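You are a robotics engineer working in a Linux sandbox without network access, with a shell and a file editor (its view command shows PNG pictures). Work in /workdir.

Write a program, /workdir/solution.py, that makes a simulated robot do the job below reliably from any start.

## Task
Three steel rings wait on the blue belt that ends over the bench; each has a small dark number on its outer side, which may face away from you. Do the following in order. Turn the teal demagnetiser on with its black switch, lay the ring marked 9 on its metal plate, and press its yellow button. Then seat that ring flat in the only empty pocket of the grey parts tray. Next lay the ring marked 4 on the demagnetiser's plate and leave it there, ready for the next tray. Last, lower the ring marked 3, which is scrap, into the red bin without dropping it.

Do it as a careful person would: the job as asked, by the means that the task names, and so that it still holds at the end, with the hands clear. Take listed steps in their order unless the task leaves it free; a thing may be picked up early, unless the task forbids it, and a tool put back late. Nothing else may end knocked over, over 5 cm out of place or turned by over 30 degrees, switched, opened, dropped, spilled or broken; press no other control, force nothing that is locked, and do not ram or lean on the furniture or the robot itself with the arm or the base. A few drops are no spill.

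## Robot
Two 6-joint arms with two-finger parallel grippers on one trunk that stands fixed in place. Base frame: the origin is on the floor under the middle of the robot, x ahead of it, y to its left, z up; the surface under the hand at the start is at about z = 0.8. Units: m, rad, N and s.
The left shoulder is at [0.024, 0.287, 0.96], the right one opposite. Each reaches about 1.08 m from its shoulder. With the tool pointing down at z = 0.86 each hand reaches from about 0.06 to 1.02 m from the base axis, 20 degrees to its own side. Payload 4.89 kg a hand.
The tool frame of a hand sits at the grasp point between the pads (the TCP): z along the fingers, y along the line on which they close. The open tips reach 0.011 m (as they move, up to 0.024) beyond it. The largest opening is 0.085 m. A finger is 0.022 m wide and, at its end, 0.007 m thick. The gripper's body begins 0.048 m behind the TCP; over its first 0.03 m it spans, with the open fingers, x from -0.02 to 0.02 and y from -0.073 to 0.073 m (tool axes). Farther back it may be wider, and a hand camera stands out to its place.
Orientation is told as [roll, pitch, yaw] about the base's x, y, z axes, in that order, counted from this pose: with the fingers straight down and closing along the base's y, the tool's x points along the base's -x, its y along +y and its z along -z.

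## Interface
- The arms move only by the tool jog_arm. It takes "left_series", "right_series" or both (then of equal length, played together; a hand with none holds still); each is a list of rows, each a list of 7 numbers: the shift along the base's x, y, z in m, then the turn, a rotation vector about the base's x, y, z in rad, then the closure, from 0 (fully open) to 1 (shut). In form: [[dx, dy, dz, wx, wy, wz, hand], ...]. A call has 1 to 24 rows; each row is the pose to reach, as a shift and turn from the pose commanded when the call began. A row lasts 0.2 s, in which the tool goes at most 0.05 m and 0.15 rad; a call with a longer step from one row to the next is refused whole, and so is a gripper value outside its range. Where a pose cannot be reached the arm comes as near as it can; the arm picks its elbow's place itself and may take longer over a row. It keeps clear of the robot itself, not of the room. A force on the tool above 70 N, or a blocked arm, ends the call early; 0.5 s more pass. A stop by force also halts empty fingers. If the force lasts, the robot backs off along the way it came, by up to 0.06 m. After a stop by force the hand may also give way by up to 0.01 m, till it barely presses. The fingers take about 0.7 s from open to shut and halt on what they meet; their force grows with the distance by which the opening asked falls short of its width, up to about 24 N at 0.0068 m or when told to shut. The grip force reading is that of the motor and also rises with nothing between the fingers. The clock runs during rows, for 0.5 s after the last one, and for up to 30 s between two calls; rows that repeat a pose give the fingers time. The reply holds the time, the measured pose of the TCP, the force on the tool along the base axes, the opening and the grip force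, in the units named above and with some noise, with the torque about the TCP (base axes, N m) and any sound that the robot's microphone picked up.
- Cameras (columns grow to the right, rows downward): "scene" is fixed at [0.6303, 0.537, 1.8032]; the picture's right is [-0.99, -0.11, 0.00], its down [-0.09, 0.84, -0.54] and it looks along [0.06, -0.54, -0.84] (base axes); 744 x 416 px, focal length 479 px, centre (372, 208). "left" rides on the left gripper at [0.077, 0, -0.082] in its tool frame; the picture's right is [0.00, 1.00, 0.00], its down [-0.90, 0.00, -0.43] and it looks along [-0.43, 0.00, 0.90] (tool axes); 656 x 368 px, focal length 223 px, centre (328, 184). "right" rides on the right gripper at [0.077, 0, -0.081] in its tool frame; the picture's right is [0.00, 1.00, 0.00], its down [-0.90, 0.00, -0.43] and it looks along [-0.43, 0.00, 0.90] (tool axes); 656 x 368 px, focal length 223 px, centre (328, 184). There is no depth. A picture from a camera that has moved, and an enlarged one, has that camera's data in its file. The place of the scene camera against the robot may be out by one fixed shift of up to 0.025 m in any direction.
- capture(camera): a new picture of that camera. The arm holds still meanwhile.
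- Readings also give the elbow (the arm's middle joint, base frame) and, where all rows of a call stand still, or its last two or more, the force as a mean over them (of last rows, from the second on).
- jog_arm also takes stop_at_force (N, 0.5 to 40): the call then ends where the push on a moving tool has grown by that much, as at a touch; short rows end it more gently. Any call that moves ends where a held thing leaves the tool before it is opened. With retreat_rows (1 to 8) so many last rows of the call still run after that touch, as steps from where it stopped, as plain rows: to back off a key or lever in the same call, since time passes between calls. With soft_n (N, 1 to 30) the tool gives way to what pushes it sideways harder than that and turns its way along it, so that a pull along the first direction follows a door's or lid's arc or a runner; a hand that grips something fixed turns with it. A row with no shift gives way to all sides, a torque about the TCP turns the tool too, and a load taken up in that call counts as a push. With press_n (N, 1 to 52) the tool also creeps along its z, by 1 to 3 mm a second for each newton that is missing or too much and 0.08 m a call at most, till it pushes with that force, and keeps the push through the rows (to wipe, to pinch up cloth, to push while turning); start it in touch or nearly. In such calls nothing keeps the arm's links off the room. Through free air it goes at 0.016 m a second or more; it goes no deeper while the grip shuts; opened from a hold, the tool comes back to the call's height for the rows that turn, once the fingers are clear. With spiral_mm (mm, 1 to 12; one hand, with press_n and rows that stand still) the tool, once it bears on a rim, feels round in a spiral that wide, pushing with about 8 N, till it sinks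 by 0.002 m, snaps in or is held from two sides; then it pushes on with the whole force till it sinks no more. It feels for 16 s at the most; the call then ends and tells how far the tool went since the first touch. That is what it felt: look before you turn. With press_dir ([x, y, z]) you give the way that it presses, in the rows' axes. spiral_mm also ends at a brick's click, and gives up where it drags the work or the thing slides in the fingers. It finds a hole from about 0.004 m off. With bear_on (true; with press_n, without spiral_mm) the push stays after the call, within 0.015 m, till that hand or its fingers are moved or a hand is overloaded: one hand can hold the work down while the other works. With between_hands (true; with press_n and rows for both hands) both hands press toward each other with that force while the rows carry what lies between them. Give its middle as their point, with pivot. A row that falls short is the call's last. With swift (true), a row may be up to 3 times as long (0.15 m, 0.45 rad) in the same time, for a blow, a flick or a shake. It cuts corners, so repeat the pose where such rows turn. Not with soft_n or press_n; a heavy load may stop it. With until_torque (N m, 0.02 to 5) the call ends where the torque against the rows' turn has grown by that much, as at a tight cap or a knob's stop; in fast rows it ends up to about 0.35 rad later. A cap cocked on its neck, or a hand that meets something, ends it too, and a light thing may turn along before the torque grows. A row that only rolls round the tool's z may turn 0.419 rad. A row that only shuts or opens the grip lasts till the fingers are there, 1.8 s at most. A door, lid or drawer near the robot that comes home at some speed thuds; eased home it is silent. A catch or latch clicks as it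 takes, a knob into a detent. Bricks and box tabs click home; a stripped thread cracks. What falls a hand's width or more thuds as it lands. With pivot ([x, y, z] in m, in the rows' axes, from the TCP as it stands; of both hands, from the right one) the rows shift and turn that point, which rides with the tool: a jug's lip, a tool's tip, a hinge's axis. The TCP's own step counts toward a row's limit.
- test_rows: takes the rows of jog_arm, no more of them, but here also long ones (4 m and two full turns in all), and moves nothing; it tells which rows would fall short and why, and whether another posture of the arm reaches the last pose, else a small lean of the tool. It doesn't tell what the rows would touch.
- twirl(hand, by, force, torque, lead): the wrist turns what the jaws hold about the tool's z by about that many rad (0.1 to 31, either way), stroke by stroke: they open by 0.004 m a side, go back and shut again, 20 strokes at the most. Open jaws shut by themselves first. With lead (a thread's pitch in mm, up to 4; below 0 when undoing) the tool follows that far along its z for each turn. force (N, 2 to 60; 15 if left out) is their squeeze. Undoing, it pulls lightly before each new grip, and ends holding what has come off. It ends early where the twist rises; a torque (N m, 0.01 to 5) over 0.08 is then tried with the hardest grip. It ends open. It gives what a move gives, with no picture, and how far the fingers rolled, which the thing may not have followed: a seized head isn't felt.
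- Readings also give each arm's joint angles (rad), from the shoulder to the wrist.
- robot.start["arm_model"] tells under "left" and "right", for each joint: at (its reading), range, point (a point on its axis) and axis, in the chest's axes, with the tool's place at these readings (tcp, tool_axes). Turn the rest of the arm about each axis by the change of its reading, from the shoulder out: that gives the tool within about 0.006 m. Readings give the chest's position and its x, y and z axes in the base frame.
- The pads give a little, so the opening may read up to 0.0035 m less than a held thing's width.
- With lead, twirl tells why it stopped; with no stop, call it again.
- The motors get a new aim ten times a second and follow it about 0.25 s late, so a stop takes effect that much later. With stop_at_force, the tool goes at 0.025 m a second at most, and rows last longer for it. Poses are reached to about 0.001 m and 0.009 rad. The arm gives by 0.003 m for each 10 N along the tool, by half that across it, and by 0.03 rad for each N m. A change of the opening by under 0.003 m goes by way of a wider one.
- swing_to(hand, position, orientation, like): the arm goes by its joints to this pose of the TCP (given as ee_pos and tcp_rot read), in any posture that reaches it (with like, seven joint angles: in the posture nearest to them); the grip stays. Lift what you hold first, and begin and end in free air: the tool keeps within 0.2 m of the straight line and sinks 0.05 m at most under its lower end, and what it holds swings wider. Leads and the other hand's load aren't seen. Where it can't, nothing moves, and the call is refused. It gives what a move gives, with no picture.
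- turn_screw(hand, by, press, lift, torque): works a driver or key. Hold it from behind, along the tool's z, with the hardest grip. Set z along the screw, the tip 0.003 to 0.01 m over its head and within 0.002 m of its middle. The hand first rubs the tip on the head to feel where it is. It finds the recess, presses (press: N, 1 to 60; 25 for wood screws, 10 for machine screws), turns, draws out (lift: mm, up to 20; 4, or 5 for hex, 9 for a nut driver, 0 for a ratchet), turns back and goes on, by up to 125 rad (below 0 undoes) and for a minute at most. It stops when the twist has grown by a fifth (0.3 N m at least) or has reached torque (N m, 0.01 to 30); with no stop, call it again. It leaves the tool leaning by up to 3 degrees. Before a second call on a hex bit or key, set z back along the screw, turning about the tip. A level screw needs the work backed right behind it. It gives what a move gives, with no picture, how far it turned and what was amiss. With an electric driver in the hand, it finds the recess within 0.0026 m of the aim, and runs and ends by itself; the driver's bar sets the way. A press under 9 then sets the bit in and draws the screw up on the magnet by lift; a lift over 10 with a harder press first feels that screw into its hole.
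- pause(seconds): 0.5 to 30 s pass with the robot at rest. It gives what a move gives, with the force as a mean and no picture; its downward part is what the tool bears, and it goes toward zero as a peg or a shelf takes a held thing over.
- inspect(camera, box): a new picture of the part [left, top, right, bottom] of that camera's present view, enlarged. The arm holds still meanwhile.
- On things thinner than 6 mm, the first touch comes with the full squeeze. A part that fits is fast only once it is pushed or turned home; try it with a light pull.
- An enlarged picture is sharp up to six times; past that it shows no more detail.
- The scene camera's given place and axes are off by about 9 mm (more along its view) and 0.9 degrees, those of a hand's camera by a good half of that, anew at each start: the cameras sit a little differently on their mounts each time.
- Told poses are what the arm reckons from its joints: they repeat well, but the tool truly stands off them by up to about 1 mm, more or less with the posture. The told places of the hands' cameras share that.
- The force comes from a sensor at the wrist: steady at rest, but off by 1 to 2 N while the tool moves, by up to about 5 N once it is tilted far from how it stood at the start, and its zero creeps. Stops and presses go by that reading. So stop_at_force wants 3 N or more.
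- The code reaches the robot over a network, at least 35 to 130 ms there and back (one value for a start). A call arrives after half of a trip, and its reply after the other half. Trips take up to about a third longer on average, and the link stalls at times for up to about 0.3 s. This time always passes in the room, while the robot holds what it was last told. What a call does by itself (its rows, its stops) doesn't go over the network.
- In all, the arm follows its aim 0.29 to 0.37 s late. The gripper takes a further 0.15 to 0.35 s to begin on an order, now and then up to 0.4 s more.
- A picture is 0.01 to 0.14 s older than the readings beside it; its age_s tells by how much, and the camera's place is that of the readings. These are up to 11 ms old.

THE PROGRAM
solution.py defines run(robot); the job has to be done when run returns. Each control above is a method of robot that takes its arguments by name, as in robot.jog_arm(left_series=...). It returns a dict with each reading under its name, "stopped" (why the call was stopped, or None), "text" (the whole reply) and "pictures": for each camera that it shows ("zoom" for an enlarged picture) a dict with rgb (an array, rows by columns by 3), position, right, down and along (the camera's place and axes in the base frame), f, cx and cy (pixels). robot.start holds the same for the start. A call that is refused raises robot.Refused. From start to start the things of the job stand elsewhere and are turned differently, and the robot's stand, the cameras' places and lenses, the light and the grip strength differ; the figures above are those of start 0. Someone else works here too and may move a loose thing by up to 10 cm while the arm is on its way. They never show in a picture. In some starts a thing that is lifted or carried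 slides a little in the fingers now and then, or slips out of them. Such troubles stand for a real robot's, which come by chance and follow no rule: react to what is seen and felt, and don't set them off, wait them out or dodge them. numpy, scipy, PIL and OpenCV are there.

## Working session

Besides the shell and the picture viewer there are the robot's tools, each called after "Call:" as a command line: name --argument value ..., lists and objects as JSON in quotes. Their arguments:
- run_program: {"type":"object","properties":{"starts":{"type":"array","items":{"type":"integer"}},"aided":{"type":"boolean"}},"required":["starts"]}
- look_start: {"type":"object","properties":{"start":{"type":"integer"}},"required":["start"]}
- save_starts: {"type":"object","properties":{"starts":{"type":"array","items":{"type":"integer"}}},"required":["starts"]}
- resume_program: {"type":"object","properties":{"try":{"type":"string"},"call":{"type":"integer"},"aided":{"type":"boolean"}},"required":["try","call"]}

Start 0 reads:
clock: 0.0
left_ee_pos: [0.4392, 0.1779, 1.2236]
left_tcp_rot: [0.0, 0.0, 0.0]
left_ft_force: [0.0, 0.0, 0.0]
left_moment: [0.0, 0.0, 0.0]
left_opening: 0.085
left_grasp_force: 0.1
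left_joint angles: [0.265, -0.126, 0.0, 1.48, 1.354, 1.571, 0.265]
left_elbow: [0.007, 0.427, 1.3822]
right_ee_pos: [0.5338, -0.1718, 1.1482]
right_tcp_rot: [0.0, -0.002, 0.0]
right_ft_force: [0.0, 0.0, 0.0]
right_moment: [0.0, 0.0, 0.0]
right_opening: 0.085
right_grasp_force: 0.0
right_joint angles: [0.229, 0.059, 0.0, 1.496, 1.557, 1.571, 0.23]
right_elbow: [0.0831, -0.4073, 1.384]
chest position: [-0.0001, -0.0001, 0.96]
chest axes: [[1.0, 0.0, 0.0], [0.0, 1.0, 0.0], [0.0, 0.0, 1.0]]
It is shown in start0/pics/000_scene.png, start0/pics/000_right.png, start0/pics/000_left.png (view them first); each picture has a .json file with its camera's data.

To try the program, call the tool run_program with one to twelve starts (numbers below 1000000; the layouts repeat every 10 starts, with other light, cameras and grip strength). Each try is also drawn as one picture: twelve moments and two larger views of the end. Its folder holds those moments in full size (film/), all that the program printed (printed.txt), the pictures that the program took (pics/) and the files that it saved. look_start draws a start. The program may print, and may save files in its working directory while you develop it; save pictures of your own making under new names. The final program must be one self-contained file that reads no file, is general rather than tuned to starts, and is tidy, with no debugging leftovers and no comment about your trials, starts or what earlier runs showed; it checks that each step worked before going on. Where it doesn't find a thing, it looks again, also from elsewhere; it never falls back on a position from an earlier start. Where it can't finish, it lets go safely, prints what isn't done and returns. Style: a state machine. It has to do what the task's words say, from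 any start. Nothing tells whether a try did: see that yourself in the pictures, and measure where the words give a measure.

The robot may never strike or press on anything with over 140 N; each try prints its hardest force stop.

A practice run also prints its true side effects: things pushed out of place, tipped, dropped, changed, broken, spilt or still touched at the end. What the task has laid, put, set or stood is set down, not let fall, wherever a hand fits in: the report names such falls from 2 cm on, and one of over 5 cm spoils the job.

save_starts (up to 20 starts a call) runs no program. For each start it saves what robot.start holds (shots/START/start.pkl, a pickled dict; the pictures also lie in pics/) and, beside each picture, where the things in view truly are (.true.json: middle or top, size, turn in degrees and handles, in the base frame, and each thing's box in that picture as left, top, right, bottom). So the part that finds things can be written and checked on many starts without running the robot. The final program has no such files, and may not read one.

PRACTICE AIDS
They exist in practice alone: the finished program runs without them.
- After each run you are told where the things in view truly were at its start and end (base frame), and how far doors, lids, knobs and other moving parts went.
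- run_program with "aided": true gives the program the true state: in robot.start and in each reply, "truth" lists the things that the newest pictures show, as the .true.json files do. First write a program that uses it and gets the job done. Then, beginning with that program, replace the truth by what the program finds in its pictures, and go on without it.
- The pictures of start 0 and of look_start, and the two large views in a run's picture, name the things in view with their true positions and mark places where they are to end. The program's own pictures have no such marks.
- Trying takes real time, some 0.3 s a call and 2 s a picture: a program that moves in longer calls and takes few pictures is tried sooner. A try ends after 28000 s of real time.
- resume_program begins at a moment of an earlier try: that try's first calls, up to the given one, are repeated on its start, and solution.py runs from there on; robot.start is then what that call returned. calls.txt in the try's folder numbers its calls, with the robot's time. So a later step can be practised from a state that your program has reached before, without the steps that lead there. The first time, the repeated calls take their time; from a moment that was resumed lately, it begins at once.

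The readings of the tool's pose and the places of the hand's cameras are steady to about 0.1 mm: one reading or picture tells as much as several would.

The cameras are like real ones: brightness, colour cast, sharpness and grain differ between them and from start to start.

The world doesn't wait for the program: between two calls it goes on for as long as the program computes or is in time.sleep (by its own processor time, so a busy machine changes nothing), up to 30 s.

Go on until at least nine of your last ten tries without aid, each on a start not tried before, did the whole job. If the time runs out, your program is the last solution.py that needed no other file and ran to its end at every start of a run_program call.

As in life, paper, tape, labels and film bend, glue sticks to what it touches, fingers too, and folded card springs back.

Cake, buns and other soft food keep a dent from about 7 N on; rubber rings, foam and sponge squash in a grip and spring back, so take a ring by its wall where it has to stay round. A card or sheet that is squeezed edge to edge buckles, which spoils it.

```bash
cd /workdir; ls -laR . | head -50; cat start0/pics/*.json; nproc; python3 -V; pip list 2>/dev/null | head -50
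```

```text
.:
total 16
drwxr-xr-x  4 agent agent 4096 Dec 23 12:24 .
drwxr-xr-x 22 root  root  4096 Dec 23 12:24 ..
drwxr-xr-x  2 agent agent 4096 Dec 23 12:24 pics
drwxr-xr-x  3 agent agent 4096 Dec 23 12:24 start0

./pics:
total 8
drwxr-xr-x 2 agent agent 4096 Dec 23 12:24 .
drwxr-xr-x 4 agent agent 4096 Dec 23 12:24 ..

./start0:
total 12
drwxr-xr-x 3 agent agent 4096 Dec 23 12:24 .
drwxr-xr-x 4 agent agent 4096 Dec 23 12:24 ..
drwxr-xr-x 2 agent agent 4096 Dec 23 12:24 pics

./start0/pics:
total 1176
drwxr-xr-x 2 agent agent   4096 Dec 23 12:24 .
drwxr-xr-x 3 agent agent   4096 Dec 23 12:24 ..
-rw-r--r-- 1 agent agent    195 Jan  1  1970 000_left.json
-rw-r--r-- 1 agent agent 320019 Jan  1  1970 000_left.png
-rw-r--r-- 1 agent agent    195 Jan  1  1970 000_right.json
-rw-r--r-- 1 agent agent 373909 Jan  1  1970 000_right.png
-rw-r--r-- 1 agent agent    197 Jan  1  1970 000_scene.json
-rw-r--r-- 1 agent agent 482982 Jan  1  1970 000_scene.png
{"position": [0.3625, 0.1781, 1.3061], "right": [0.0014, 1.0, 0.0015], "down": [0.9037, -0.0019, 0.4283], "along": [0.4283, 0.0008, -0.9037], "f": 222.9, "cx": 328.0, "cy": 184.0, "age_s": 0.141}{"position": [0.4574, -0.1713, 1.2296], "right": [0.0009, 1.0, 0.0018], "down": [0.9028, -0.0015, 0.4301], "along": [0.4301, 0.0012, -0.9028], "f": 222.9, "cx": 328.0, "cy": 184.0, "age_s": 0.11}{"position": [0.6303, 0.537, 1.8032], "right": [-0.9937, -0.1121, 0.0], "down": [-0.0942, 0.8355, -0.5414], "along": [0.0607, -0.538, -0.8408], "f": 478.9, "cx": 372.0, "cy": 208.0, "age_s": 0.129}2
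Python 3.13.15
```

View /workdir/start0/pics/000_scene.png

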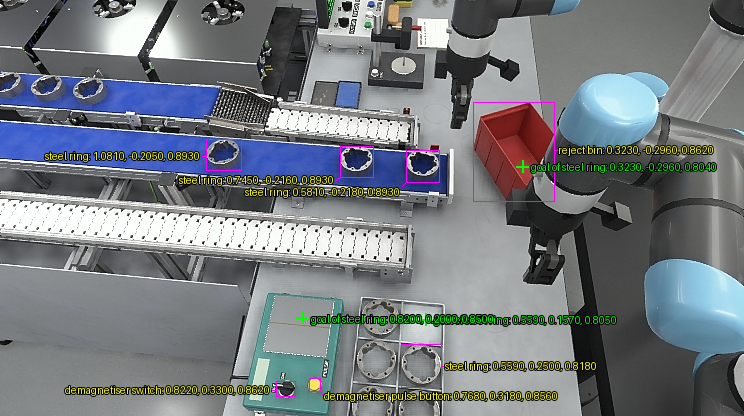

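View /workdir/start0/pics/000_right.png

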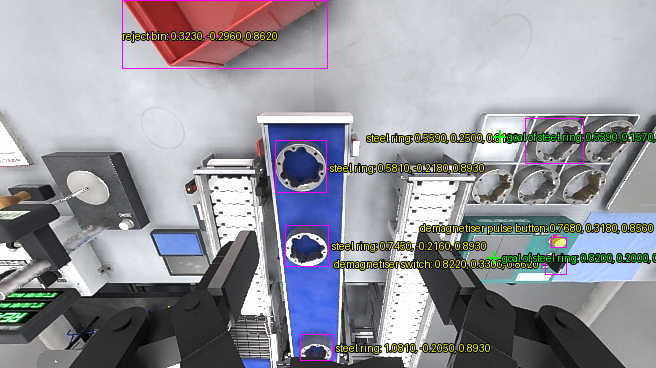

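View /workdir/start0/pics/000_left.png

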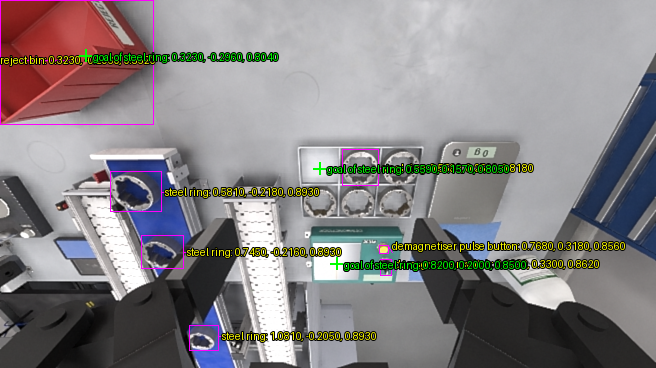

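Call:
save_starts --starts '[0,1,2,3,4,5,6,7,8,9,10,11,12,13,14,15,16,17,18,19]'

```text
shots/0: start.pkl, pics/000_scene.true.json, pics/000_right.true.json, pics/000_left.true.json
shots/1: start.pkl, pics/000_scene.true.json, pics/000_right.true.json, pics/000_left.true.json
shots/2: start.pkl, pics/000_scene.true.json, pics/000_right.true.json, pics/000_left.true.json
shots/3: start.pkl, pics/000_scene.true.json, pics/000_right.true.json, pics/000_left.true.json
shots/4: start.pkl, pics/000_scene.true.json, pics/000_right.true.json, pics/000_left.true.json
shots/5: start.pkl, pics/000_scene.true.json, pics/000_right.true.json, pics/000_left.true.json
shots/6: start.pkl, pics/000_scene.true.json, pics/000_right.true.json, pics/000_left.true.json
shots/7: start.pkl, pics/000_scene.true.json, pics/000_right.true.json, pics/000_left.true.json
shots/8: start.pkl, pics/000_scene.true.json, pics/000_right.true.json, pics/000_left.true.json
shots/9: start.pkl, pics/000_scene.true.json, pics/000_right.true.json, pics/000_left.true.json
shots/10: start.pkl, pics/000_scene.true.json, pics/000_right.true.json, pics/000_left.true.json
shots/11: start.pkl, pics/000_scene.true.json, pics/000_right.true.json, pics/000_left.true.json
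shots/12: start.pkl, pics/000_scene.true.json, pics/000_right.true.json, pics/000_left.true.json
shots/13: start.pkl, pics/000_scene.true.json, pics/000_right.true.json, pics/000_left.true.json
shots/14: start.pkl, pics/000_scene.true.json, pics/000_right.true.json, pics/000_left.true.json
shots/15: start.pkl, pics/000_scene.true.json, pics/000_right.true.json, pics/000_left.true.json
shots/16: start.pkl, pics/000_scene.true.json, pics/000_right.true.json, pics/000_left.true.json
shots/17: start.pkl, pics/000_scene.true.json, pics/000_right.true.json, pics/000_left.true.json
shots/18: start.pkl, pics/000_scene.true.json, pics/000_right.true.json, pics/000_left.true.json
shots/19: start.pkl, pics/000_scene.true.json, pics/000_right.true.json, pics/000_left.true.json
```

```bash
cd /workdir; ls -R shots/0; cat shots/0/pics/*.true.json; python3 -c "
import pickle
d=pickle.load(open('shots/0/start.pkl','rb'))
for k,v in d.items():
    if k=='pictures':
        for c,p in v.items(): print(c,{a:(b.shape if hasattr(b,'shape') else b) for a,b in p.items()})
    else: print(k,repr(v))
"; python3 -c "
import cv2,scipy,numpy,PIL; print(cv2.__version__,scipy.__version__,numpy.__version__,PIL.__version__)"; python3 -c "import matplotlib"; fc-list | head -30
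```

```text
shots/0:
pics
start.pkl

shots/0/pics:
000_left.json
000_left.png
000_left.true.json
000_right.json
000_right.png
000_right.true.json
000_scene.json
000_scene.png
000_scene.true.json
{"time_s": 0.0, "things": [{"name": "demagnetiser switch", "centre": [0.822, 0.33, 0.862], "handles": [[0.822, 0.33, 0.868]], "moves": "turns", "axis": [0.0, 0.0, -1.0], "pivot": [0.822, 0.33, 0.847], "now": 0.0, "shut_open": [0.0, 60.0], "box": [380, 259, 391, 275]}, {"name": "steel ring", "centre": [1.081, -0.205, 0.893], "size": [0.08, 0.08, 0.026], "yaw": 83.0, "tilt": 0, "foot_top_z": [0.88, 0.906], "box": [189, 325, 218, 350]}, {"name": "demagnetiser plate", "top": [0.82, 0.2, 0.85], "size": [0.122, 0.13], "yaw": -90.0}, {"name": "demagnetiser pulse button", "centre": [0.768, 0.318, 0.856], "handles": [[0.768, 0.318, 0.861]], "moves": "slides", "axis": [0.0, 0.0, -1.0], "now": -0.0, "shut_open": [0.0, 0.004], "box": [379, 245, 388, 253]}, {"name": "third tray pocket", "top": [0.559, 0.157, 0.805], "size": [0.088, 0.088], "yaw": -90.0}, {"name": "steel ring", "centre": [0.745, -0.216, 0.893], "size": [0.08, 0.08, 0.026], "yaw": 111.0, "tilt": 0, "foot_top_z": [0.88, 0.906], "box": [141, 235, 183, 268]}, {"name": "steel ring", "centre": [0.581, -0.218, 0.893], "size": [0.08, 0.08, 0.026], "yaw": 106.0, "tilt": 0, "foot_top_z": [0.88, 0.906], "box": [110, 171, 161, 211]}, {"name": "reject bin", "top": [0.323, -0.296, 0.804], "size": [0.136, 0.221], "yaw": -154.0}, {"name": "reject bin", "centre": [0.323, -0.296, 0.862], "size": [0.15, 0.235, 0.125], "yaw": -154.0, "tilt": 0, "foot_top_z": [0.8, 0.925], "handles": [[0.273, -0.193, 0.865]], "box": [0, 0, 153, 124]}, {"name": "steel ring", "centre": [0.559, 0.25, 0.818], "size": [0.08, 0.08, 0.026], "yaw": -90.0, "tilt": 0, "foot_top_z":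 [0.805, 0.831], "box": [342, 149, 378, 185]}]}{"time_s": 0.0, "things": [{"name": "demagnetiser switch", "centre": [0.822, 0.33, 0.862], "handles": [[0.822, 0.33, 0.868]], "moves": "turns", "axis": [0.0, 0.0, -1.0], "pivot": [0.822, 0.33, 0.847], "now": 0.0, "shut_open": [0.0, 60.0], "box": [545, 255, 566, 274]}, {"name": "steel ring", "centre": [1.081, -0.205, 0.893], "size": [0.08, 0.08, 0.026], "yaw": 83.0, "tilt": 0, "foot_top_z": [0.88, 0.906], "box": [300, 334, 332, 360]}, {"name": "demagnetiser plate", "top": [0.82, 0.2, 0.85], "size": [0.122, 0.13], "yaw": -90.0}, {"name": "demagnetiser pulse button", "centre": [0.768, 0.318, 0.856], "handles": [[0.768, 0.318, 0.861]], "moves": "slides", "axis": [0.0, 0.0, -1.0], "now": -0.0, "shut_open": [0.0, 0.004], "box": [551, 237, 566, 247]}, {"name": "third tray pocket", "top": [0.559, 0.157, 0.805], "size": [0.088, 0.088], "yaw": -90.0}, {"name": "steel ring", "centre": [0.745, -0.216, 0.893], "size": [0.08, 0.08, 0.026], "yaw": 111.0, "tilt": 0, "foot_top_z": [0.88, 0.906], "box": [285, 225, 328, 266]}, {"name": "steel ring", "centre": [0.581, -0.218, 0.893], "size": [0.08, 0.08, 0.026], "yaw": 106.0, "tilt": 0, "foot_top_z": [0.88, 0.906], "box": [275, 140, 326, 192]}, {"name": "reject bin", "top": [0.323, -0.296, 0.804], "size": [0.136, 0.221], "yaw": -154.0}, {"name": "reject bin", "centre": [0.323, -0.296, 0.862], "size": [0.15, 0.235, 0.125], "yaw": -154.0, "tilt": 0, "foot_top_z": [0.8, 0.925], "handles": [[0.273, -0.193, 0.865]], "box": [122, 0, 327, 68]}, {"name": "steel ring", "centre": [0.559, 0.25, 0.818], "size": [0.08, 0.08, 0.026], "yaw": -90.0, "tilt": 0, "foot_top_z": [0.805, 0.831], "box": [525, 118, 583, 163]}]}{"time_s": 0.0, "things": [{"name": "demagnetiser switch", "centre": [0.822, 0.33, 0.862], "handles":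 [[0.822, 0.33, 0.868]], "moves": "turns", "axis": [0.0, 0.0, -1.0], "pivot": [0.822, 0.33, 0.847], "now": 0.0, "shut_open": [0.0, 60.0], "box": [276, 381, 295, 396]}, {"name": "steel ring", "centre": [1.081, -0.205, 0.893], "size": [0.08, 0.08, 0.026], "yaw": 83.0, "tilt": 0, "foot_top_z": [0.88, 0.906], "box": [206, 139, 241, 170]}, {"name": "demagnetiser plate", "top": [0.82, 0.2, 0.85], "size": [0.122, 0.13], "yaw": -90.0}, {"name": "demagnetiser pulse button", "centre": [0.768, 0.318, 0.856], "handles": [[0.768, 0.318, 0.861]], "moves": "slides", "axis": [0.0, 0.0, -1.0], "now": -0.0, "shut_open": [0.0, 0.004], "box": [309, 378, 320, 391]}, {"name": "third tray pocket", "top": [0.559, 0.157, 0.805], "size": [0.088, 0.088], "yaw": -90.0}, {"name": "steel ring", "centre": [0.745, -0.216, 0.893], "size": [0.08, 0.08, 0.026], "yaw": 111.0, "tilt": 0, "foot_top_z": [0.88, 0.906], "box": [340, 146, 373, 177]}, {"name": "steel ring", "centre": [0.581, -0.218, 0.893], "size": [0.08, 0.08, 0.026], "yaw": 106.0, "tilt": 0, "foot_top_z": [0.88, 0.906], "box": [406, 150, 439, 182]}, {"name": "reject bin", "top": [0.323, -0.296, 0.804], "size": [0.136, 0.221], "yaw": -154.0}, {"name": "reject bin", "centre": [0.323, -0.296, 0.862], "size": [0.15, 0.235, 0.125], "yaw": -154.0, "tilt": 0, "foot_top_z": [0.8, 0.925], "handles": [[0.273, -0.193, 0.865]], "box": [473, 102, 554, 201]}, {"name": "steel ring", "centre": [0.559, 0.25, 0.818], "size": [0.08, 0.08, 0.026], "yaw": -90.0, "tilt": 0, "foot_top_z": [0.805, 0.831], "box": [401, 344, 441, 387]}]}stopped None
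text 'clock: 0.0\nleft_ee_pos: [0.4392, 0.1779, 1.2236]\nleft_tcp_rot: [0.0, 0.0, 0.0]\nleft_ft_force: [0.0, 0.0, 0.0]\nleft_moment: [0.0, 0.0, 0.0]\nleft_opening: 0.085\nleft_grasp_force: 0.1\nleft_joint angles: [0.265, -0.126, 0.0, 1.48, 1.354, 1.571, 0.265]\nleft_elbow: [0.007, 0.427, 1.3822]\nright_ee_pos: [0.5338, -0.1718, 1.1482]\nright_tcp_rot: [0.0, -0.002, 0.0]\nright_ft_force: [0.0, 0.0, 0.0]\nright_moment: [0.0, 0.0, 0.0]\nright_opening: 0.085\nright_grasp_force: 0.0\nright_joint angles: [0.229, 0.059, 0.0, 1.496, 1.557, 1.571, 0.23]\nright_elbow: [0.0831, -0.4073, 1.384]\nchest position: [-0.0001, -0.0001, 0.96]\nchest axes: [[1.0, 0.0, 0.0], [0.0, 1.0, 0.0], [0.0, 0.0, 1.0]]'
clock 0.0
left_ee_pos [0.4392, 0.1779, 1.2236]
left_tcp_rot [0.0, 0.0, 0.0]
left_ft_force [0.0, 0.0, 0.0]
left_moment [0.0, 0.0, 0.0]
left_opening 0.085
left_grasp_force 0.1
left_joint angles [0.265, -0.126, 0.0, 1.48, 1.354, 1.571, 0.265]
left_elbow [0.007, 0.427, 1.3822]
right_ee_pos [0.5338, -0.1718, 1.1482]
right_tcp_rot [0.0, -0.002, 0.0]
right_ft_force [0.0, 0.0, 0.0]
right_moment [0.0, 0.0, 0.0]
right_opening 0.085
right_grasp_force 0.0
right_joint angles [0.229, 0.059, 0.0, 1.496, 1.557, 1.571, 0.23]
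right_elbow [0.0831, -0.4073, 1.384]
chest position [-0.0001, -0.0001, 0.96]
chest axes [[1.0, 0.0, 0.0], [0.0, 1.0, 0.0], [0.0, 0.0, 1.0]]
scene {'position': (3,), 'right': (3,), 'down': (3,), 'along': (3,), 'f': 478.9, 'cx': 372.0, 'cy': 208.0, 'age_s': 0.129, 'rgb': (416, 744, 3)}
right {'position': (3,), 'right': (3,), 'down': (3,), 'along': (3,), 'f': 222.9, 'cx': 328.0, 'cy': 184.0, 'age_s': 0.11, 'rgb': (368, 656, 3)}
left {'position': (3,), 'right': (3,), 'down': (3,), 'along': (3,), 'f': 222.9, 'cx': 328.0, 'cy': 184.0, 'age_s': 0.141, 'rgb': (368, 656, 3)}
arm_model {'left': {'at': [0.26599, -0.12566, 0.0, 1.48021, 1.35403, 1.57115, 0.26546], 'range': [[-2.96706, 2.96706], [-1.65806, 1.95477], [0.0, 0.0], [0.03491, 2.86234], [-1.15192, 4.76475], [-2.96706, 2.96706], [-3.05433, 3.05433]], 'point': [[0.06, 0.42, 0.0], [0.0237, 0.2869, 0.0], [0.0237, 0.2869, 0.0], [0.0068, 0.4272, 0.4217], [0.3762, 0.3266, 0.5057], [0.3428, 0.2041, 0.5057], [0.4393, 0.1778, 0.4057]], 'axis': [[0.0, 0.0, -1.0], [0.2628, 0.9648, 0.0], [0.0, 0.0, 0.0], [0.2628, 0.9648, 0.0], [-0.2628, -0.9648, 0.0], [0.9648, -0.2628, -0.0005], [0.0004, -0.0004, 1.0]], 'slides': [False, False, False, False, False, False, False], 'tcp': [0.4392, 0.1779, 0.2636], 'tool_axes': [[-1.0, 0.0005, 0.0004], [0.0005, 1.0, 0.0004], [-0.0004, 0.0004, -1.0]]}, 'right': {'at': [0.22899, 0.06021, 0.0, 1.49557, 1.55701, 1.57045, 0.22969], 'range': [[-2.96706, 2.96706], [-1.65806, 1.95477], [0.0, 0.0], [0.03491, 2.86234], [-1.15192, 4.76475], [-2.96706, 2.96706], [-3.05433, 3.05433]], 'point': [[0.06, -0.42, 0.0], [0.0287, -0.2856, 0.0], [0.0287, -0.2856, 0.0], [0.0833, -0.4074, 0.4242], [0.465, -0.3184, 0.4302], [0.4362, -0.1947, 0.4302], [0.5337, -0.1719, 0.3303]], 'axis': [[0.0, 0.0, 1.0], [-0.2271, 0.9739, 0.0], [0.0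, 0.0, 0.0], [-0.2271, 0.9739, 0.0], [0.2271, -0.9739, 0.0], [-0.9739, -0.2271, -0.0014], [0.0012, 0.0007, -1.0]], 'slides': [False, False, False, False, False, False, False], 'tcp': [0.5339, -0.1718, 0.1882], 'tool_axes': [[-1.0, 0.0006, -0.0012], [0.0006, 1.0, 0.0007], [0.0012, 0.0007, -1.0]]}}
4.12.0 1.16.1 2.3.5 12.3.0Traceback (most recent call last):
  File "<string>", line 1, in <module>
    import matplotlib
ModuleNotFoundError: No module named 'matplotlib'
bash: fc-list: command not found
```

```bash
cd /workdir; mkdir -p v; python3 -c "
import pickle,json,cv2,numpy as np
for s in range(20):
    th={}
    out=[]
    for c in ['scene','left','right']:
        for t in json.load(open(f'shots/{s}/pics/000_{c}.true.json'))['things']:
            k=(t['name'],str(t.get('centre',t.get('top'))))
            th[k]=t
    d=pickle.load(open(f'shots/{s}/start.pkl','rb'))
    print('START',s,d['left_ee_pos'],d['right_ee_pos'],d['left_tcp_rot'],d['right_tcp_rot'],d['pictures']['scene']['position'],d['chest position'],[round(d['pictures'][c]['f']) for c in ['scene','left','right']])
    if s<12:
      for k,t in sorted(th.items()): print('   ',k,t.get('size'),t.get('yaw'),t.get('now'))
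ims=[pickle.load(open(f'shots/{s}/start.pkl','rb'))['pictures']['scene']['rgb'] for s in range(10)]
cv2.imwrite('v/a.png',np.vstack([np.hstack(ims[i:i+2]) for i in range(0,6,2)])[:,:,::-1])
cv2.imwrite('v/b.png',np.vstack([np.hstack(ims[i:i+2]) for i in range(6,10,2)])[:,:,::-1])
"
```

```text
START 0 [0.4392, 0.1779, 1.2236] [0.5338, -0.1718, 1.1482] [0.0, 0.0, 0.0] [0.0, -0.002, 0.0] [0.6303 0.537  1.8032] [-0.0001, -0.0001, 0.96] [479, 223, 223]
    ('demagnetiser plate', '[0.82, 0.2, 0.85]') [0.122, 0.13] -90.0 None
    ('demagnetiser pulse button', '[0.768, 0.318, 0.856]') None None -0.0
    ('demagnetiser switch', '[0.822, 0.33, 0.862]') None None 0.0
    ('reject bin', '[0.323, -0.296, 0.804]') [0.136, 0.221] -154.0 None
    ('reject bin', '[0.323, -0.296, 0.862]') [0.15, 0.235, 0.125] -154.0 None
    ('steel ring', '[0.559, 0.25, 0.818]') [0.08, 0.08, 0.026] -90.0 None
    ('steel ring', '[0.581, -0.218, 0.893]') [0.08, 0.08, 0.026] 106.0 None
    ('steel ring', '[0.745, -0.216, 0.893]') [0.08, 0.08, 0.026] 111.0 None
    ('steel ring', '[1.081, -0.205, 0.893]') [0.08, 0.08, 0.026] 83.0 None
    ('third tray pocket', '[0.559, 0.157, 0.805]') [0.088, 0.088] -90.0 None
START 1 [0.5399, 0.1515, 1.1467] [0.464, -0.3149, 1.2194] [0.0, 0.0, 0.0] [0.0, 0.0, 0.0] [0.9091 0.3851 1.6676] [-0.0002, -0.0, 0.9599] [380, 223, 223]
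    ('bench scale tare button', '[0.524, 0.365, 0.819]') None None -0.0
    ('demagnetiser plate', '[0.82, 0.1, 0.85]') [0.122, 0.13] -90.0 None
    ('demagnetiser pulse button', '[0.768, 0.218, 0.856]') None None -0.0
    ('demagnetiser switch', '[0.822, 0.23, 0.862]') None None 0.0
    ('parts tray', '[0.605, 0.15, 0.809]') [0.282, 0.19, 0.018] -90.0 None
    ('reject bin', '[0.333, -0.416, 0.804]') [0.136, 0.221] -158.0 None
    ('reject bin', '[0.333, -0.416, 0.862]') [0.15, 0.235, 0.125] -158.0 None
    ('steel ring', '[0.559, 0.15, 0.818]') [0.08, 0.08, 0.026] -90.0 None
    ('steel ring', '[0.559, 0.243, 0.818]') [0.08, 0.08, 0.026] -90.0 None
    ('steel ring', '[0.649, -0.325, 0.893]') [0.08, 0.08, 0.026] -169.0 None
    ('steel ring', '[0.652, 0.057, 0.818]') [0.08, 0.08, 0.026] -90.0 None
    ('steel ring', '[0.652, 0.15, 0.818]') [0.08, 0.08, 0.026] -22.0 None
    ('steel ring', '[0.652, 0.243, 0.818]') [0.08, 0.08, 0.026] -39.0 None
    ('steel ring', '[0.752, -0.339, 0.893]') [0.08, 0.08, 0.026] 88.0 None
    ('steel ring', '[0.872, -0.29, 0.893]') [0.08, 0.08, 0.026] -146.0 None
    ('third tray pocket', '[0.559, 0.057, 0.805]') [0.088, 0.088] -90.0 None
START 2 [0.5079, 0.2379, 1.1374] [0.4463, -0.16, 1.2363] [0.0, 0.0, 0.0] [0.0, 0.0, 0.0] [0.8059 0.5879 1.724 ] [-0.0001, -0.0001, 0.96] [482, 223, 223]
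    ('bench scale', '[0.56, 0.47, 0.809]') [0.17, 0.22, 0.018] -90.0 None
    ('bench scale tare button', '[0.474, 0.415, 0.819]') None None -0.0
    ('demagnetiser plate', '[0.77, 0.15, 0.85]') [0.122, 0.13] -90.0 None
    ('demagnetiser pulse button', '[0.718, 0.268, 0.856]') None None -0.0
    ('demagnetiser switch', '[0.772, 0.28, 0.862]') None None 0.0
    ('parts tray', '[0.555, 0.2, 0.809]') [0.282, 0.19, 0.018] -90.0 None
    ('reject bin', '[0.314, -0.358, 0.804]') [0.136, 0.221] 170.0 None
    ('steel ring', '[0.504, -0.257, 0.893]') [0.08, 0.08, 0.026] -167.0 None
    ('steel ring', '[0.509, 0.2, 0.818]') [0.08, 0.08, 0.026] -90.0 None
    ('steel ring', '[0.509, 0.293, 0.818]') [0.08, 0.08, 0.026] -90.0 None
    ('steel ring', '[0.602, 0.107, 0.818]') [0.08, 0.08, 0.026] -90.0 None
    ('steel ring', '[0.602, 0.2, 0.818]') [0.08, 0.08, 0.026] -22.0 None
    ('steel ring', '[0.602, 0.293, 0.818]') [0.08, 0.08, 0.026] -39.0 None
    ('steel ring', '[0.679, -0.269, 0.893]') [0.08, 0.08, 0.026] -86.0 None
    ('steel ring', '[1.107, -0.283, 0.893]') [0.08, 0.08, 0.026] 177.0 None
    ('third tray pocket', '[0.509, 0.107, 0.805]') [0.088, 0.088] -90.0 None
START 3 [0.5313, 0.1812, 1.1919] [0.4813, -0.2871, 1.2319] [0.0, 0.002, 0.004] [0.0, 0.0, 0.0] [0.9177 0.3403 1.6918] [0.0, 0.0, 0.96] [382, 223, 223]
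    ('bench scale tare button', '[0.524, 0.365, 0.819]') None None -0.0
    ('demagnetiser plate', '[0.82, 0.1, 0.85]') [0.122, 0.13] -90.0 None
    ('demagnetiser pulse button', '[0.768, 0.218, 0.856]') None None -0.0
    ('demagnetiser switch', '[0.822, 0.23, 0.862]') None None 0.0
    ('parts tray', '[0.605, 0.15, 0.809]') [0.282, 0.19, 0.018] -90.0 None
    ('reject bin', '[0.331, -0.288, 0.804]') [0.136, 0.221] 165.0 None
    ('reject bin', '[0.331, -0.288, 0.862]') [0.15, 0.235, 0.125] 165.0 None
    ('steel ring', '[0.559, 0.15, 0.818]') [0.08, 0.08, 0.026] -90.0 None
    ('steel ring', '[0.559, 0.243, 0.818]') [0.08, 0.08, 0.026] -90.0 None
    ('steel ring', '[0.57, -0.285, 0.893]') [0.08, 0.08, 0.026] 101.0 None
    ('steel ring', '[0.652, 0.057, 0.818]') [0.08, 0.08, 0.026] -90.0 None
    ('steel ring', '[0.652, 0.15, 0.818]') [0.08, 0.08, 0.026] -22.0 None
    ('steel ring', '[0.652, 0.243, 0.818]') [0.08, 0.08, 0.026] -39.0 None
    ('steel ring', '[0.73, -0.294, 0.893]') [0.08, 0.08, 0.026] 31.0 None
    ('steel ring', '[0.862, -0.298, 0.893]') [0.08, 0.08, 0.026] -127.0 None
    ('third tray pocket', '[0.559, 0.057, 0.805]') [0.088, 0.088] -90.0 None
START 4 [0.4603, 0.1142, 1.1901] [0.5475, -0.3279, 1.1728] [0.0, 0.0, 0.0] [0.0, 0.0, 0.0] [1.0073 0.5605 1.5965] [0.0001, 0.0, 0.9599] [471, 223, 223]
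    ('demagnetiser plate', '[0.82, 0.1, 0.85]') [0.122, 0.13] -90.0 None
    ('demagnetiser pulse button', '[0.768, 0.218, 0.856]') None None -0.0
    ('demagnetiser switch', '[0.822, 0.23, 0.862]') None None 0.0
    ('parts tray', '[0.605, 0.15, 0.809]') [0.282, 0.19, 0.018] -90.0 None
    ('reject bin', '[0.336, -0.42, 0.862]') [0.15, 0.235, 0.125] -134.0 None
    ('steel ring', '[0.559, 0.15, 0.818]') [0.08, 0.08, 0.026] -90.0 None
    ('steel ring', '[0.559, 0.243, 0.818]') [0.08, 0.08, 0.026] -90.0 None
    ('steel ring', '[0.561, -0.291, 0.893]') [0.08, 0.08, 0.026] -56.0 None
    ('steel ring', '[0.652, 0.057, 0.818]') [0.08, 0.08, 0.026] -90.0 None
    ('steel ring', '[0.652, 0.15, 0.818]') [0.08, 0.08, 0.026] -22.0 None
    ('steel ring', '[0.652, 0.243, 0.818]') [0.08, 0.08, 0.026] -39.0 None
    ('steel ring', '[0.78, -0.314, 0.893]') [0.08, 0.08, 0.026] -98.0 None
    ('steel ring', '[1.05, -0.312, 0.893]') [0.08, 0.08, 0.026] 53.0 None
    ('third tray pocket', '[0.559, 0.057, 0.805]') [0.088, 0.088] -90.0 None
START 5 [0.53, 0.1825, 1.1966] [0.4829, -0.2837, 1.187] [0.0, 0.0, 0.0] [0.002, 0.002, 0.0] [0.9898 0.3384 1.7312] [0.0001, 0.0001, 0.96] [408, 223, 223]
    ('bench scale tare button', '[0.574, 0.365, 0.819]') None None -0.0
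    ('demagnetiser plate', '[0.87, 0.1, 0.85]') [0.122, 0.13] -90.0 None
    ('demagnetiser pulse button', '[0.818, 0.218, 0.856]') None None -0.0
    ('demagnetiser switch', '[0.872, 0.23, 0.862]') None None 0.0
    ('parts tray', '[0.655, 0.15, 0.809]') [0.282, 0.19, 0.018] -90.0 None
    ('reject bin', '[0.378, -0.469, 0.804]') [0.136, 0.221] 46.0 None
    ('reject bin', '[0.378, -0.469, 0.862]') [0.15, 0.235, 0.125] 46.0 None
    ('steel ring', '[0.609, 0.15, 0.818]') [0.08, 0.08, 0.026] -90.0 None
    ('steel ring', '[0.609, 0.243, 0.818]') [0.08, 0.08, 0.026] -90.0 None
    ('steel ring', '[0.617, -0.308, 0.893]') [0.08, 0.08, 0.026] 31.0 None
    ('steel ring', '[0.702, 0.057, 0.818]') [0.08, 0.08, 0.026] -90.0 None
    ('steel ring', '[0.702, 0.15, 0.818]') [0.08, 0.08, 0.026] -22.0 None
    ('steel ring', '[0.702, 0.243, 0.818]') [0.08, 0.08, 0.026] -39.0 None
    ('steel ring', '[0.81, -0.289, 0.893]') [0.08, 0.08, 0.026] 99.0 None
    ('steel ring', '[0.973, -0.292, 0.893]') [0.08, 0.08, 0.026] 124.0 None
    ('third tray pocket', '[0.609, 0.057, 0.805]') [0.088, 0.088] -90.0 None
START 6 [0.5489, 0.2603, 1.1725] [0.5267, -0.1913, 1.1557] [0.0, 0.0, 0.0] [0.0, 0.0, 0.0] [ 0.9426 -0.8152  1.6469] [-0.0, -0.0, 0.96] [473, 223, 223]
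    ('bench scale', '[0.61, 0.47, 0.809]') [0.17, 0.22, 0.018] -90.0 None
    ('bench scale tare button', '[0.524, 0.415, 0.819]') None None -0.0
    ('demagnetiser plate', '[0.82, 0.15, 0.85]') [0.122, 0.13] -90.0 None
    ('demagnetiser pulse button', '[0.768, 0.268, 0.856]') None None -0.0
    ('demagnetiser switch', '[0.822, 0.28, 0.862]') None None 0.0
    ('parts tray', '[0.605, 0.2, 0.809]') [0.282, 0.19, 0.018] -90.0 None
    ('reject bin', '[0.331, -0.436, 0.804]') [0.136, 0.221] 82.0 None
    ('steel ring', '[0.559, 0.2, 0.818]') [0.08, 0.08, 0.026] -90.0 None
    ('steel ring', '[0.559, 0.293, 0.818]') [0.08, 0.08, 0.026] -90.0 None
    ('steel ring', '[0.576, -0.253, 0.893]') [0.08, 0.08, 0.026] 77.0 None
    ('steel ring', '[0.652, 0.107, 0.818]') [0.08, 0.08, 0.026] -90.0 None
    ('steel ring', '[0.652, 0.2, 0.818]') [0.08, 0.08, 0.026] -22.0 None
    ('steel ring', '[0.652, 0.293, 0.818]') [0.08, 0.08, 0.026] -39.0 None
    ('steel ring', '[0.793, -0.256, 0.893]') [0.08, 0.08, 0.026] 120.0 None
    ('steel ring', '[1.032, -0.273, 0.893]') [0.08, 0.08, 0.026] -2.0 None
    ('third tray pocket', '[0.559, 0.107, 0.805]') [0.088, 0.088] -90.0 None
START 7 [0.5215, 0.2047, 1.1745] [0.5093, -0.2335, 1.2043] [0.0, -0.002, 0.0] [0.0, 0.0, 0.0] [ 1.2339 -0.1017  1.6286] [0.0, -0.0003, 0.96] [488, 223, 223]
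    ('bench scale tare button', '[0.524, 0.365, 0.819]') None None -0.0
    ('demagnetiser plate', '[0.82, 0.1, 0.85]') [0.122, 0.13] -90.0 None
    ('demagnetiser pulse button', '[0.768, 0.218, 0.856]') None None -0.0
    ('demagnetiser switch', '[0.822, 0.23, 0.862]') None None 0.0
    ('parts tray', '[0.605, 0.15, 0.809]') [0.282, 0.19, 0.018] -90.0 None
    ('reject bin', '[0.329, -0.126, 0.804]') [0.136, 0.221] 65.0 None
    ('reject bin', '[0.329, -0.126, 0.862]') [0.15, 0.235, 0.125] 65.0 None
    ('steel ring', '[0.559, 0.15, 0.818]') [0.08, 0.08, 0.026] -90.0 None
    ('steel ring', '[0.559, 0.243, 0.818]') [0.08, 0.08, 0.026] -90.0 None
    ('steel ring', '[0.569, -0.331, 0.893]') [0.08, 0.08, 0.026] 5.0 None
    ('steel ring', '[0.652, 0.057, 0.818]') [0.08, 0.08, 0.026] -90.0 None
    ('steel ring', '[0.652, 0.15, 0.818]') [0.08, 0.08, 0.026] -22.0 None
    ('steel ring', '[0.652, 0.243, 0.818]') [0.08, 0.08, 0.026] -39.0 None
    ('steel ring', '[0.693, -0.319, 0.893]') [0.08, 0.08, 0.026] 118.0 None
    ('steel ring', '[0.896, -0.308, 0.893]') [0.08, 0.08, 0.026] -161.0 None
    ('third tray pocket', '[0.559, 0.057, 0.805]') [0.088, 0.088] -90.0 None
START 8 [0.5067, 0.2397, 1.1453] [0.5257, -0.1949, 1.1708] [0.0, 0.0, -0.002] [0.0, -0.002, -0.002] [1.426  0.3609 1.8999] [-0.0002, 0.0, 0.96] [572, 223, 223]
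    ('bench scale', '[0.61, 0.42, 0.809]') [0.17, 0.22, 0.018] -90.0 None
    ('bench scale tare button', '[0.524, 0.365, 0.819]') None None -0.0
    ('demagnetiser plate', '[0.82, 0.1, 0.85]') [0.122, 0.13] -90.0 None
    ('demagnetiser pulse button', '[0.768, 0.218, 0.856]') None None -0.0
    ('demagnetiser switch', '[0.822, 0.23, 0.862]') None None 0.0
    ('parts tray', '[0.605, 0.15, 0.809]') [0.282, 0.19, 0.018] -90.0 None
    ('reject bin', '[0.35, -0.224, 0.804]') [0.136, 0.221] -52.0 None
    ('reject bin', '[0.35, -0.224, 0.862]') [0.15, 0.235, 0.125] -52.0 None
    ('steel ring', '[0.559, 0.15, 0.818]') [0.08, 0.08, 0.026] -90.0 None
    ('steel ring', '[0.559, 0.243, 0.818]') [0.08, 0.08, 0.026] -90.0 None
    ('steel ring', '[0.607, -0.31, 0.893]') [0.08, 0.08, 0.026] -20.0 None
    ('steel ring', '[0.652, 0.15, 0.818]') [0.08, 0.08, 0.026] -22.0 None
    ('steel ring', '[0.652, 0.243, 0.818]') [0.08, 0.08, 0.026] -39.0 None
    ('steel ring', '[0.723, -0.3, 0.893]') [0.08, 0.08, 0.026] 9.0 None
    ('steel ring', '[0.957, -0.334, 0.893]') [0.08, 0.08, 0.026] -5.0 None
    ('third tray pocket', '[0.559, 0.057, 0.805]') [0.088, 0.088] -90.0 None
START 9 [0.488, 0.2776, 1.2416] [0.5566, -0.2554, 1.1695] [0.0, -0.002, 0.0] [0.0, 0.0, -0.002] [1.2476 0.144  1.5605] [0.0001, -0.0, 0.9602] [463, 223, 223]
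    ('demagnetiser plate', '[0.87, 0.15, 0.85]') [0.122, 0.13] -90.0 None
    ('demagnetiser pulse button', '[0.818, 0.268, 0.856]') None None -0.0
    ('demagnetiser switch', '[0.872, 0.28, 0.862]') None None 0.0
    ('reject bin', '[0.438, -0.181, 0.804]') [0.136, 0.221] -19.0 None
    ('reject bin', '[0.438, -0.181, 0.862]') [0.15, 0.235, 0.125] -19.0 None
    ('steel ring', '[0.609, 0.2, 0.818]') [0.08, 0.08, 0.026] -90.0 None
    ('steel ring', '[0.609, 0.293, 0.818]') [0.08, 0.08, 0.026] -90.0 None
    ('steel ring', '[0.657, -0.26, 0.893]') [0.08, 0.08, 0.026] -20.0 None
    ('steel ring', '[0.745, -0.26, 0.893]') [0.08, 0.08, 0.026] -65.0 None
    ('steel ring', '[0.882, -0.241, 0.893]') [0.08, 0.08, 0.026] 104.0 None
    ('third tray pocket', '[0.609, 0.107, 0.805]') [0.088, 0.088] -90.0 None
START 10 [0.4941, 0.2659, 1.1627] [0.4323, -0.1946, 1.2385] [0.0, 0.002, 0.0] [0.0, 0.0, 0.0] [1.0553 0.5908 1.6564] [0.0, -0.0001, 0.96] [430, 223, 223]
    ('bench scale tare button', '[0.524, 0.465, 0.819]') None None -0.0
    ('demagnetiser plate', '[0.82, 0.2, 0.85]') [0.122, 0.13] -90.0 None
    ('demagnetiser pulse button', '[0.768, 0.318, 0.856]') None None -0.0
    ('demagnetiser switch', '[0.822, 0.33, 0.862]') None None 0.0
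    ('parts tray', '[0.605, 0.25, 0.809]') [0.282, 0.19, 0.018] -90.0 None
    ('reject bin', '[0.323, -0.296, 0.804]') [0.136, 0.221] -154.0 None
    ('reject bin', '[0.323, -0.296, 0.862]') [0.15, 0.235, 0.125] -154.0 None
    ('steel ring', '[0.559, 0.25, 0.818]') [0.08, 0.08, 0.026] -90.0 None
    ('steel ring', '[0.559, 0.343, 0.818]') [0.08, 0.08, 0.026] -90.0 None
    ('steel ring', '[0.581, -0.218, 0.893]') [0.08, 0.08, 0.026] 106.0 None
    ('steel ring', '[0.652, 0.157, 0.818]') [0.08, 0.08, 0.026] -90.0 None
    ('steel ring', '[0.652, 0.25, 0.818]') [0.08, 0.08, 0.026] -22.0 None
    ('steel ring', '[0.652, 0.343, 0.818]') [0.08, 0.08, 0.026] -39.0 None
    ('steel ring', '[0.745, -0.216, 0.893]') [0.08, 0.08, 0.026] 111.0 None
    ('steel ring', '[1.081, -0.205, 0.893]') [0.08, 0.08, 0.026] 82.0 None
    ('third tray pocket', '[0.559, 0.157, 0.805]') [0.088, 0.088] -90.0 None
START 11 [0.5175, 0.2152, 1.2183] [0.6047, -0.3138, 1.1507] [0.0, 0.0, 0.0] [0.0, 0.0, 0.0] [0.8593 0.347  1.7195] [0.0, 0.0001, 0.96] [408, 223, 223]
    ('bench scale tare button', '[0.524, 0.365, 0.819]') None None -0.0
    ('demagnetiser plate', '[0.82, 0.1, 0.85]') [0.122, 0.13] -90.0 None
    ('demagnetiser pulse button', '[0.768, 0.218, 0.856]') None None -0.0
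    ('demagnetiser switch', '[0.822, 0.23, 0.862]') None None 0.0
    ('parts tray', '[0.605, 0.15, 0.809]') [0.282, 0.19, 0.018] -90.0 None
    ('reject bin', '[0.333, -0.416, 0.862]') [0.15, 0.235, 0.125] -158.0 None
    ('steel ring', '[0.559, 0.15, 0.818]') [0.08, 0.08, 0.026] -90.0 None
    ('steel ring', '[0.559, 0.243, 0.818]') [0.08, 0.08, 0.026] -90.0 None
    ('steel ring', '[0.649, -0.325, 0.893]') [0.08, 0.08, 0.026] -169.0 None
    ('steel ring', '[0.652, 0.15, 0.818]') [0.08, 0.08, 0.026] -22.0 None
    ('steel ring', '[0.652, 0.243, 0.818]') [0.08, 0.08, 0.026] -39.0 None
    ('steel ring', '[0.752, -0.339, 0.893]') [0.08, 0.08, 0.026] 88.0 None
    ('steel ring', '[0.872, -0.29, 0.893]') [0.08, 0.08, 0.026] -146.0 None
    ('third tray pocket', '[0.559, 0.057, 0.805]') [0.088, 0.088] -90.0 None
START 12 [0.5277, 0.1877, 1.1846] [0.5114, -0.2295, 1.2084] [0.0, 0.002, 0.0] [-0.002, -0.001, 0.0] [ 1.2137 -0.568   1.7018] [0.0001, 0.0, 0.9599] [365, 223, 223]
START 13 [0.4434, 0.1684, 1.2409] [0.5045, -0.2417, 1.1933] [0.0, -0.002, 0.0] [0.0, 0.0, 0.0] [1.1345 0.4009 1.4741] [-0.0, 0.0001, 0.96] [436, 223, 223]
START 14 [0.5365, 0.1629, 1.1653] [0.5045, -0.2442, 1.1927] [0.0, 0.0, 0.0] [0.0, 0.0, 0.0] [1.386  0.2302 1.5436] [0.0002, -0.0, 0.9601] [541, 223, 223]
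START 15 [0.5743, 0.2001, 1.1668] [0.4828, -0.2858, 1.2392] [-0.002, 0.0, 0.0] [0.0, 0.002, 0.0] [ 1.2465 -0.0282  1.7289] [-0.0003, -0.0, 0.9601] [456, 223, 223]
START 16 [0.5254, 0.195, 1.1433] [0.4469, -0.1589, 1.2107] [0.0, 0.0, 0.0] [0.0, 0.0, 0.0] [0.9222 0.6952 1.5164] [-0.0, 0.0002, 0.9601] [483, 223, 223]
START 17 [0.5358, 0.1645, 1.1381] [0.5148, -0.2218, 1.1408] [0.0, 0.0, 0.0] [0.0, 0.0, -0.002] [ 1.2968 -0.0919  1.5524] [0.0001, -0.0, 0.9601] [475, 223, 223]
START 18 [0.539, 0.1542, 1.1747] [0.4993, -0.2535, 1.2415] [0.0, 0.0, 0.0] [0.002, -0.002, 0.0] [1.0201 0.6125 1.5051] [-0.0001, -0.0, 0.9601] [459, 223, 223]
START 19 [0.5641, 0.1973, 1.1508] [0.434, -0.1914, 1.242] [0.0, -0.002, 0.002] [0.0, -0.002, 0.0] [0.8825 0.488  1.6361] [0.0001, 0.0001, 0.9601] [378, 223, 223]
```

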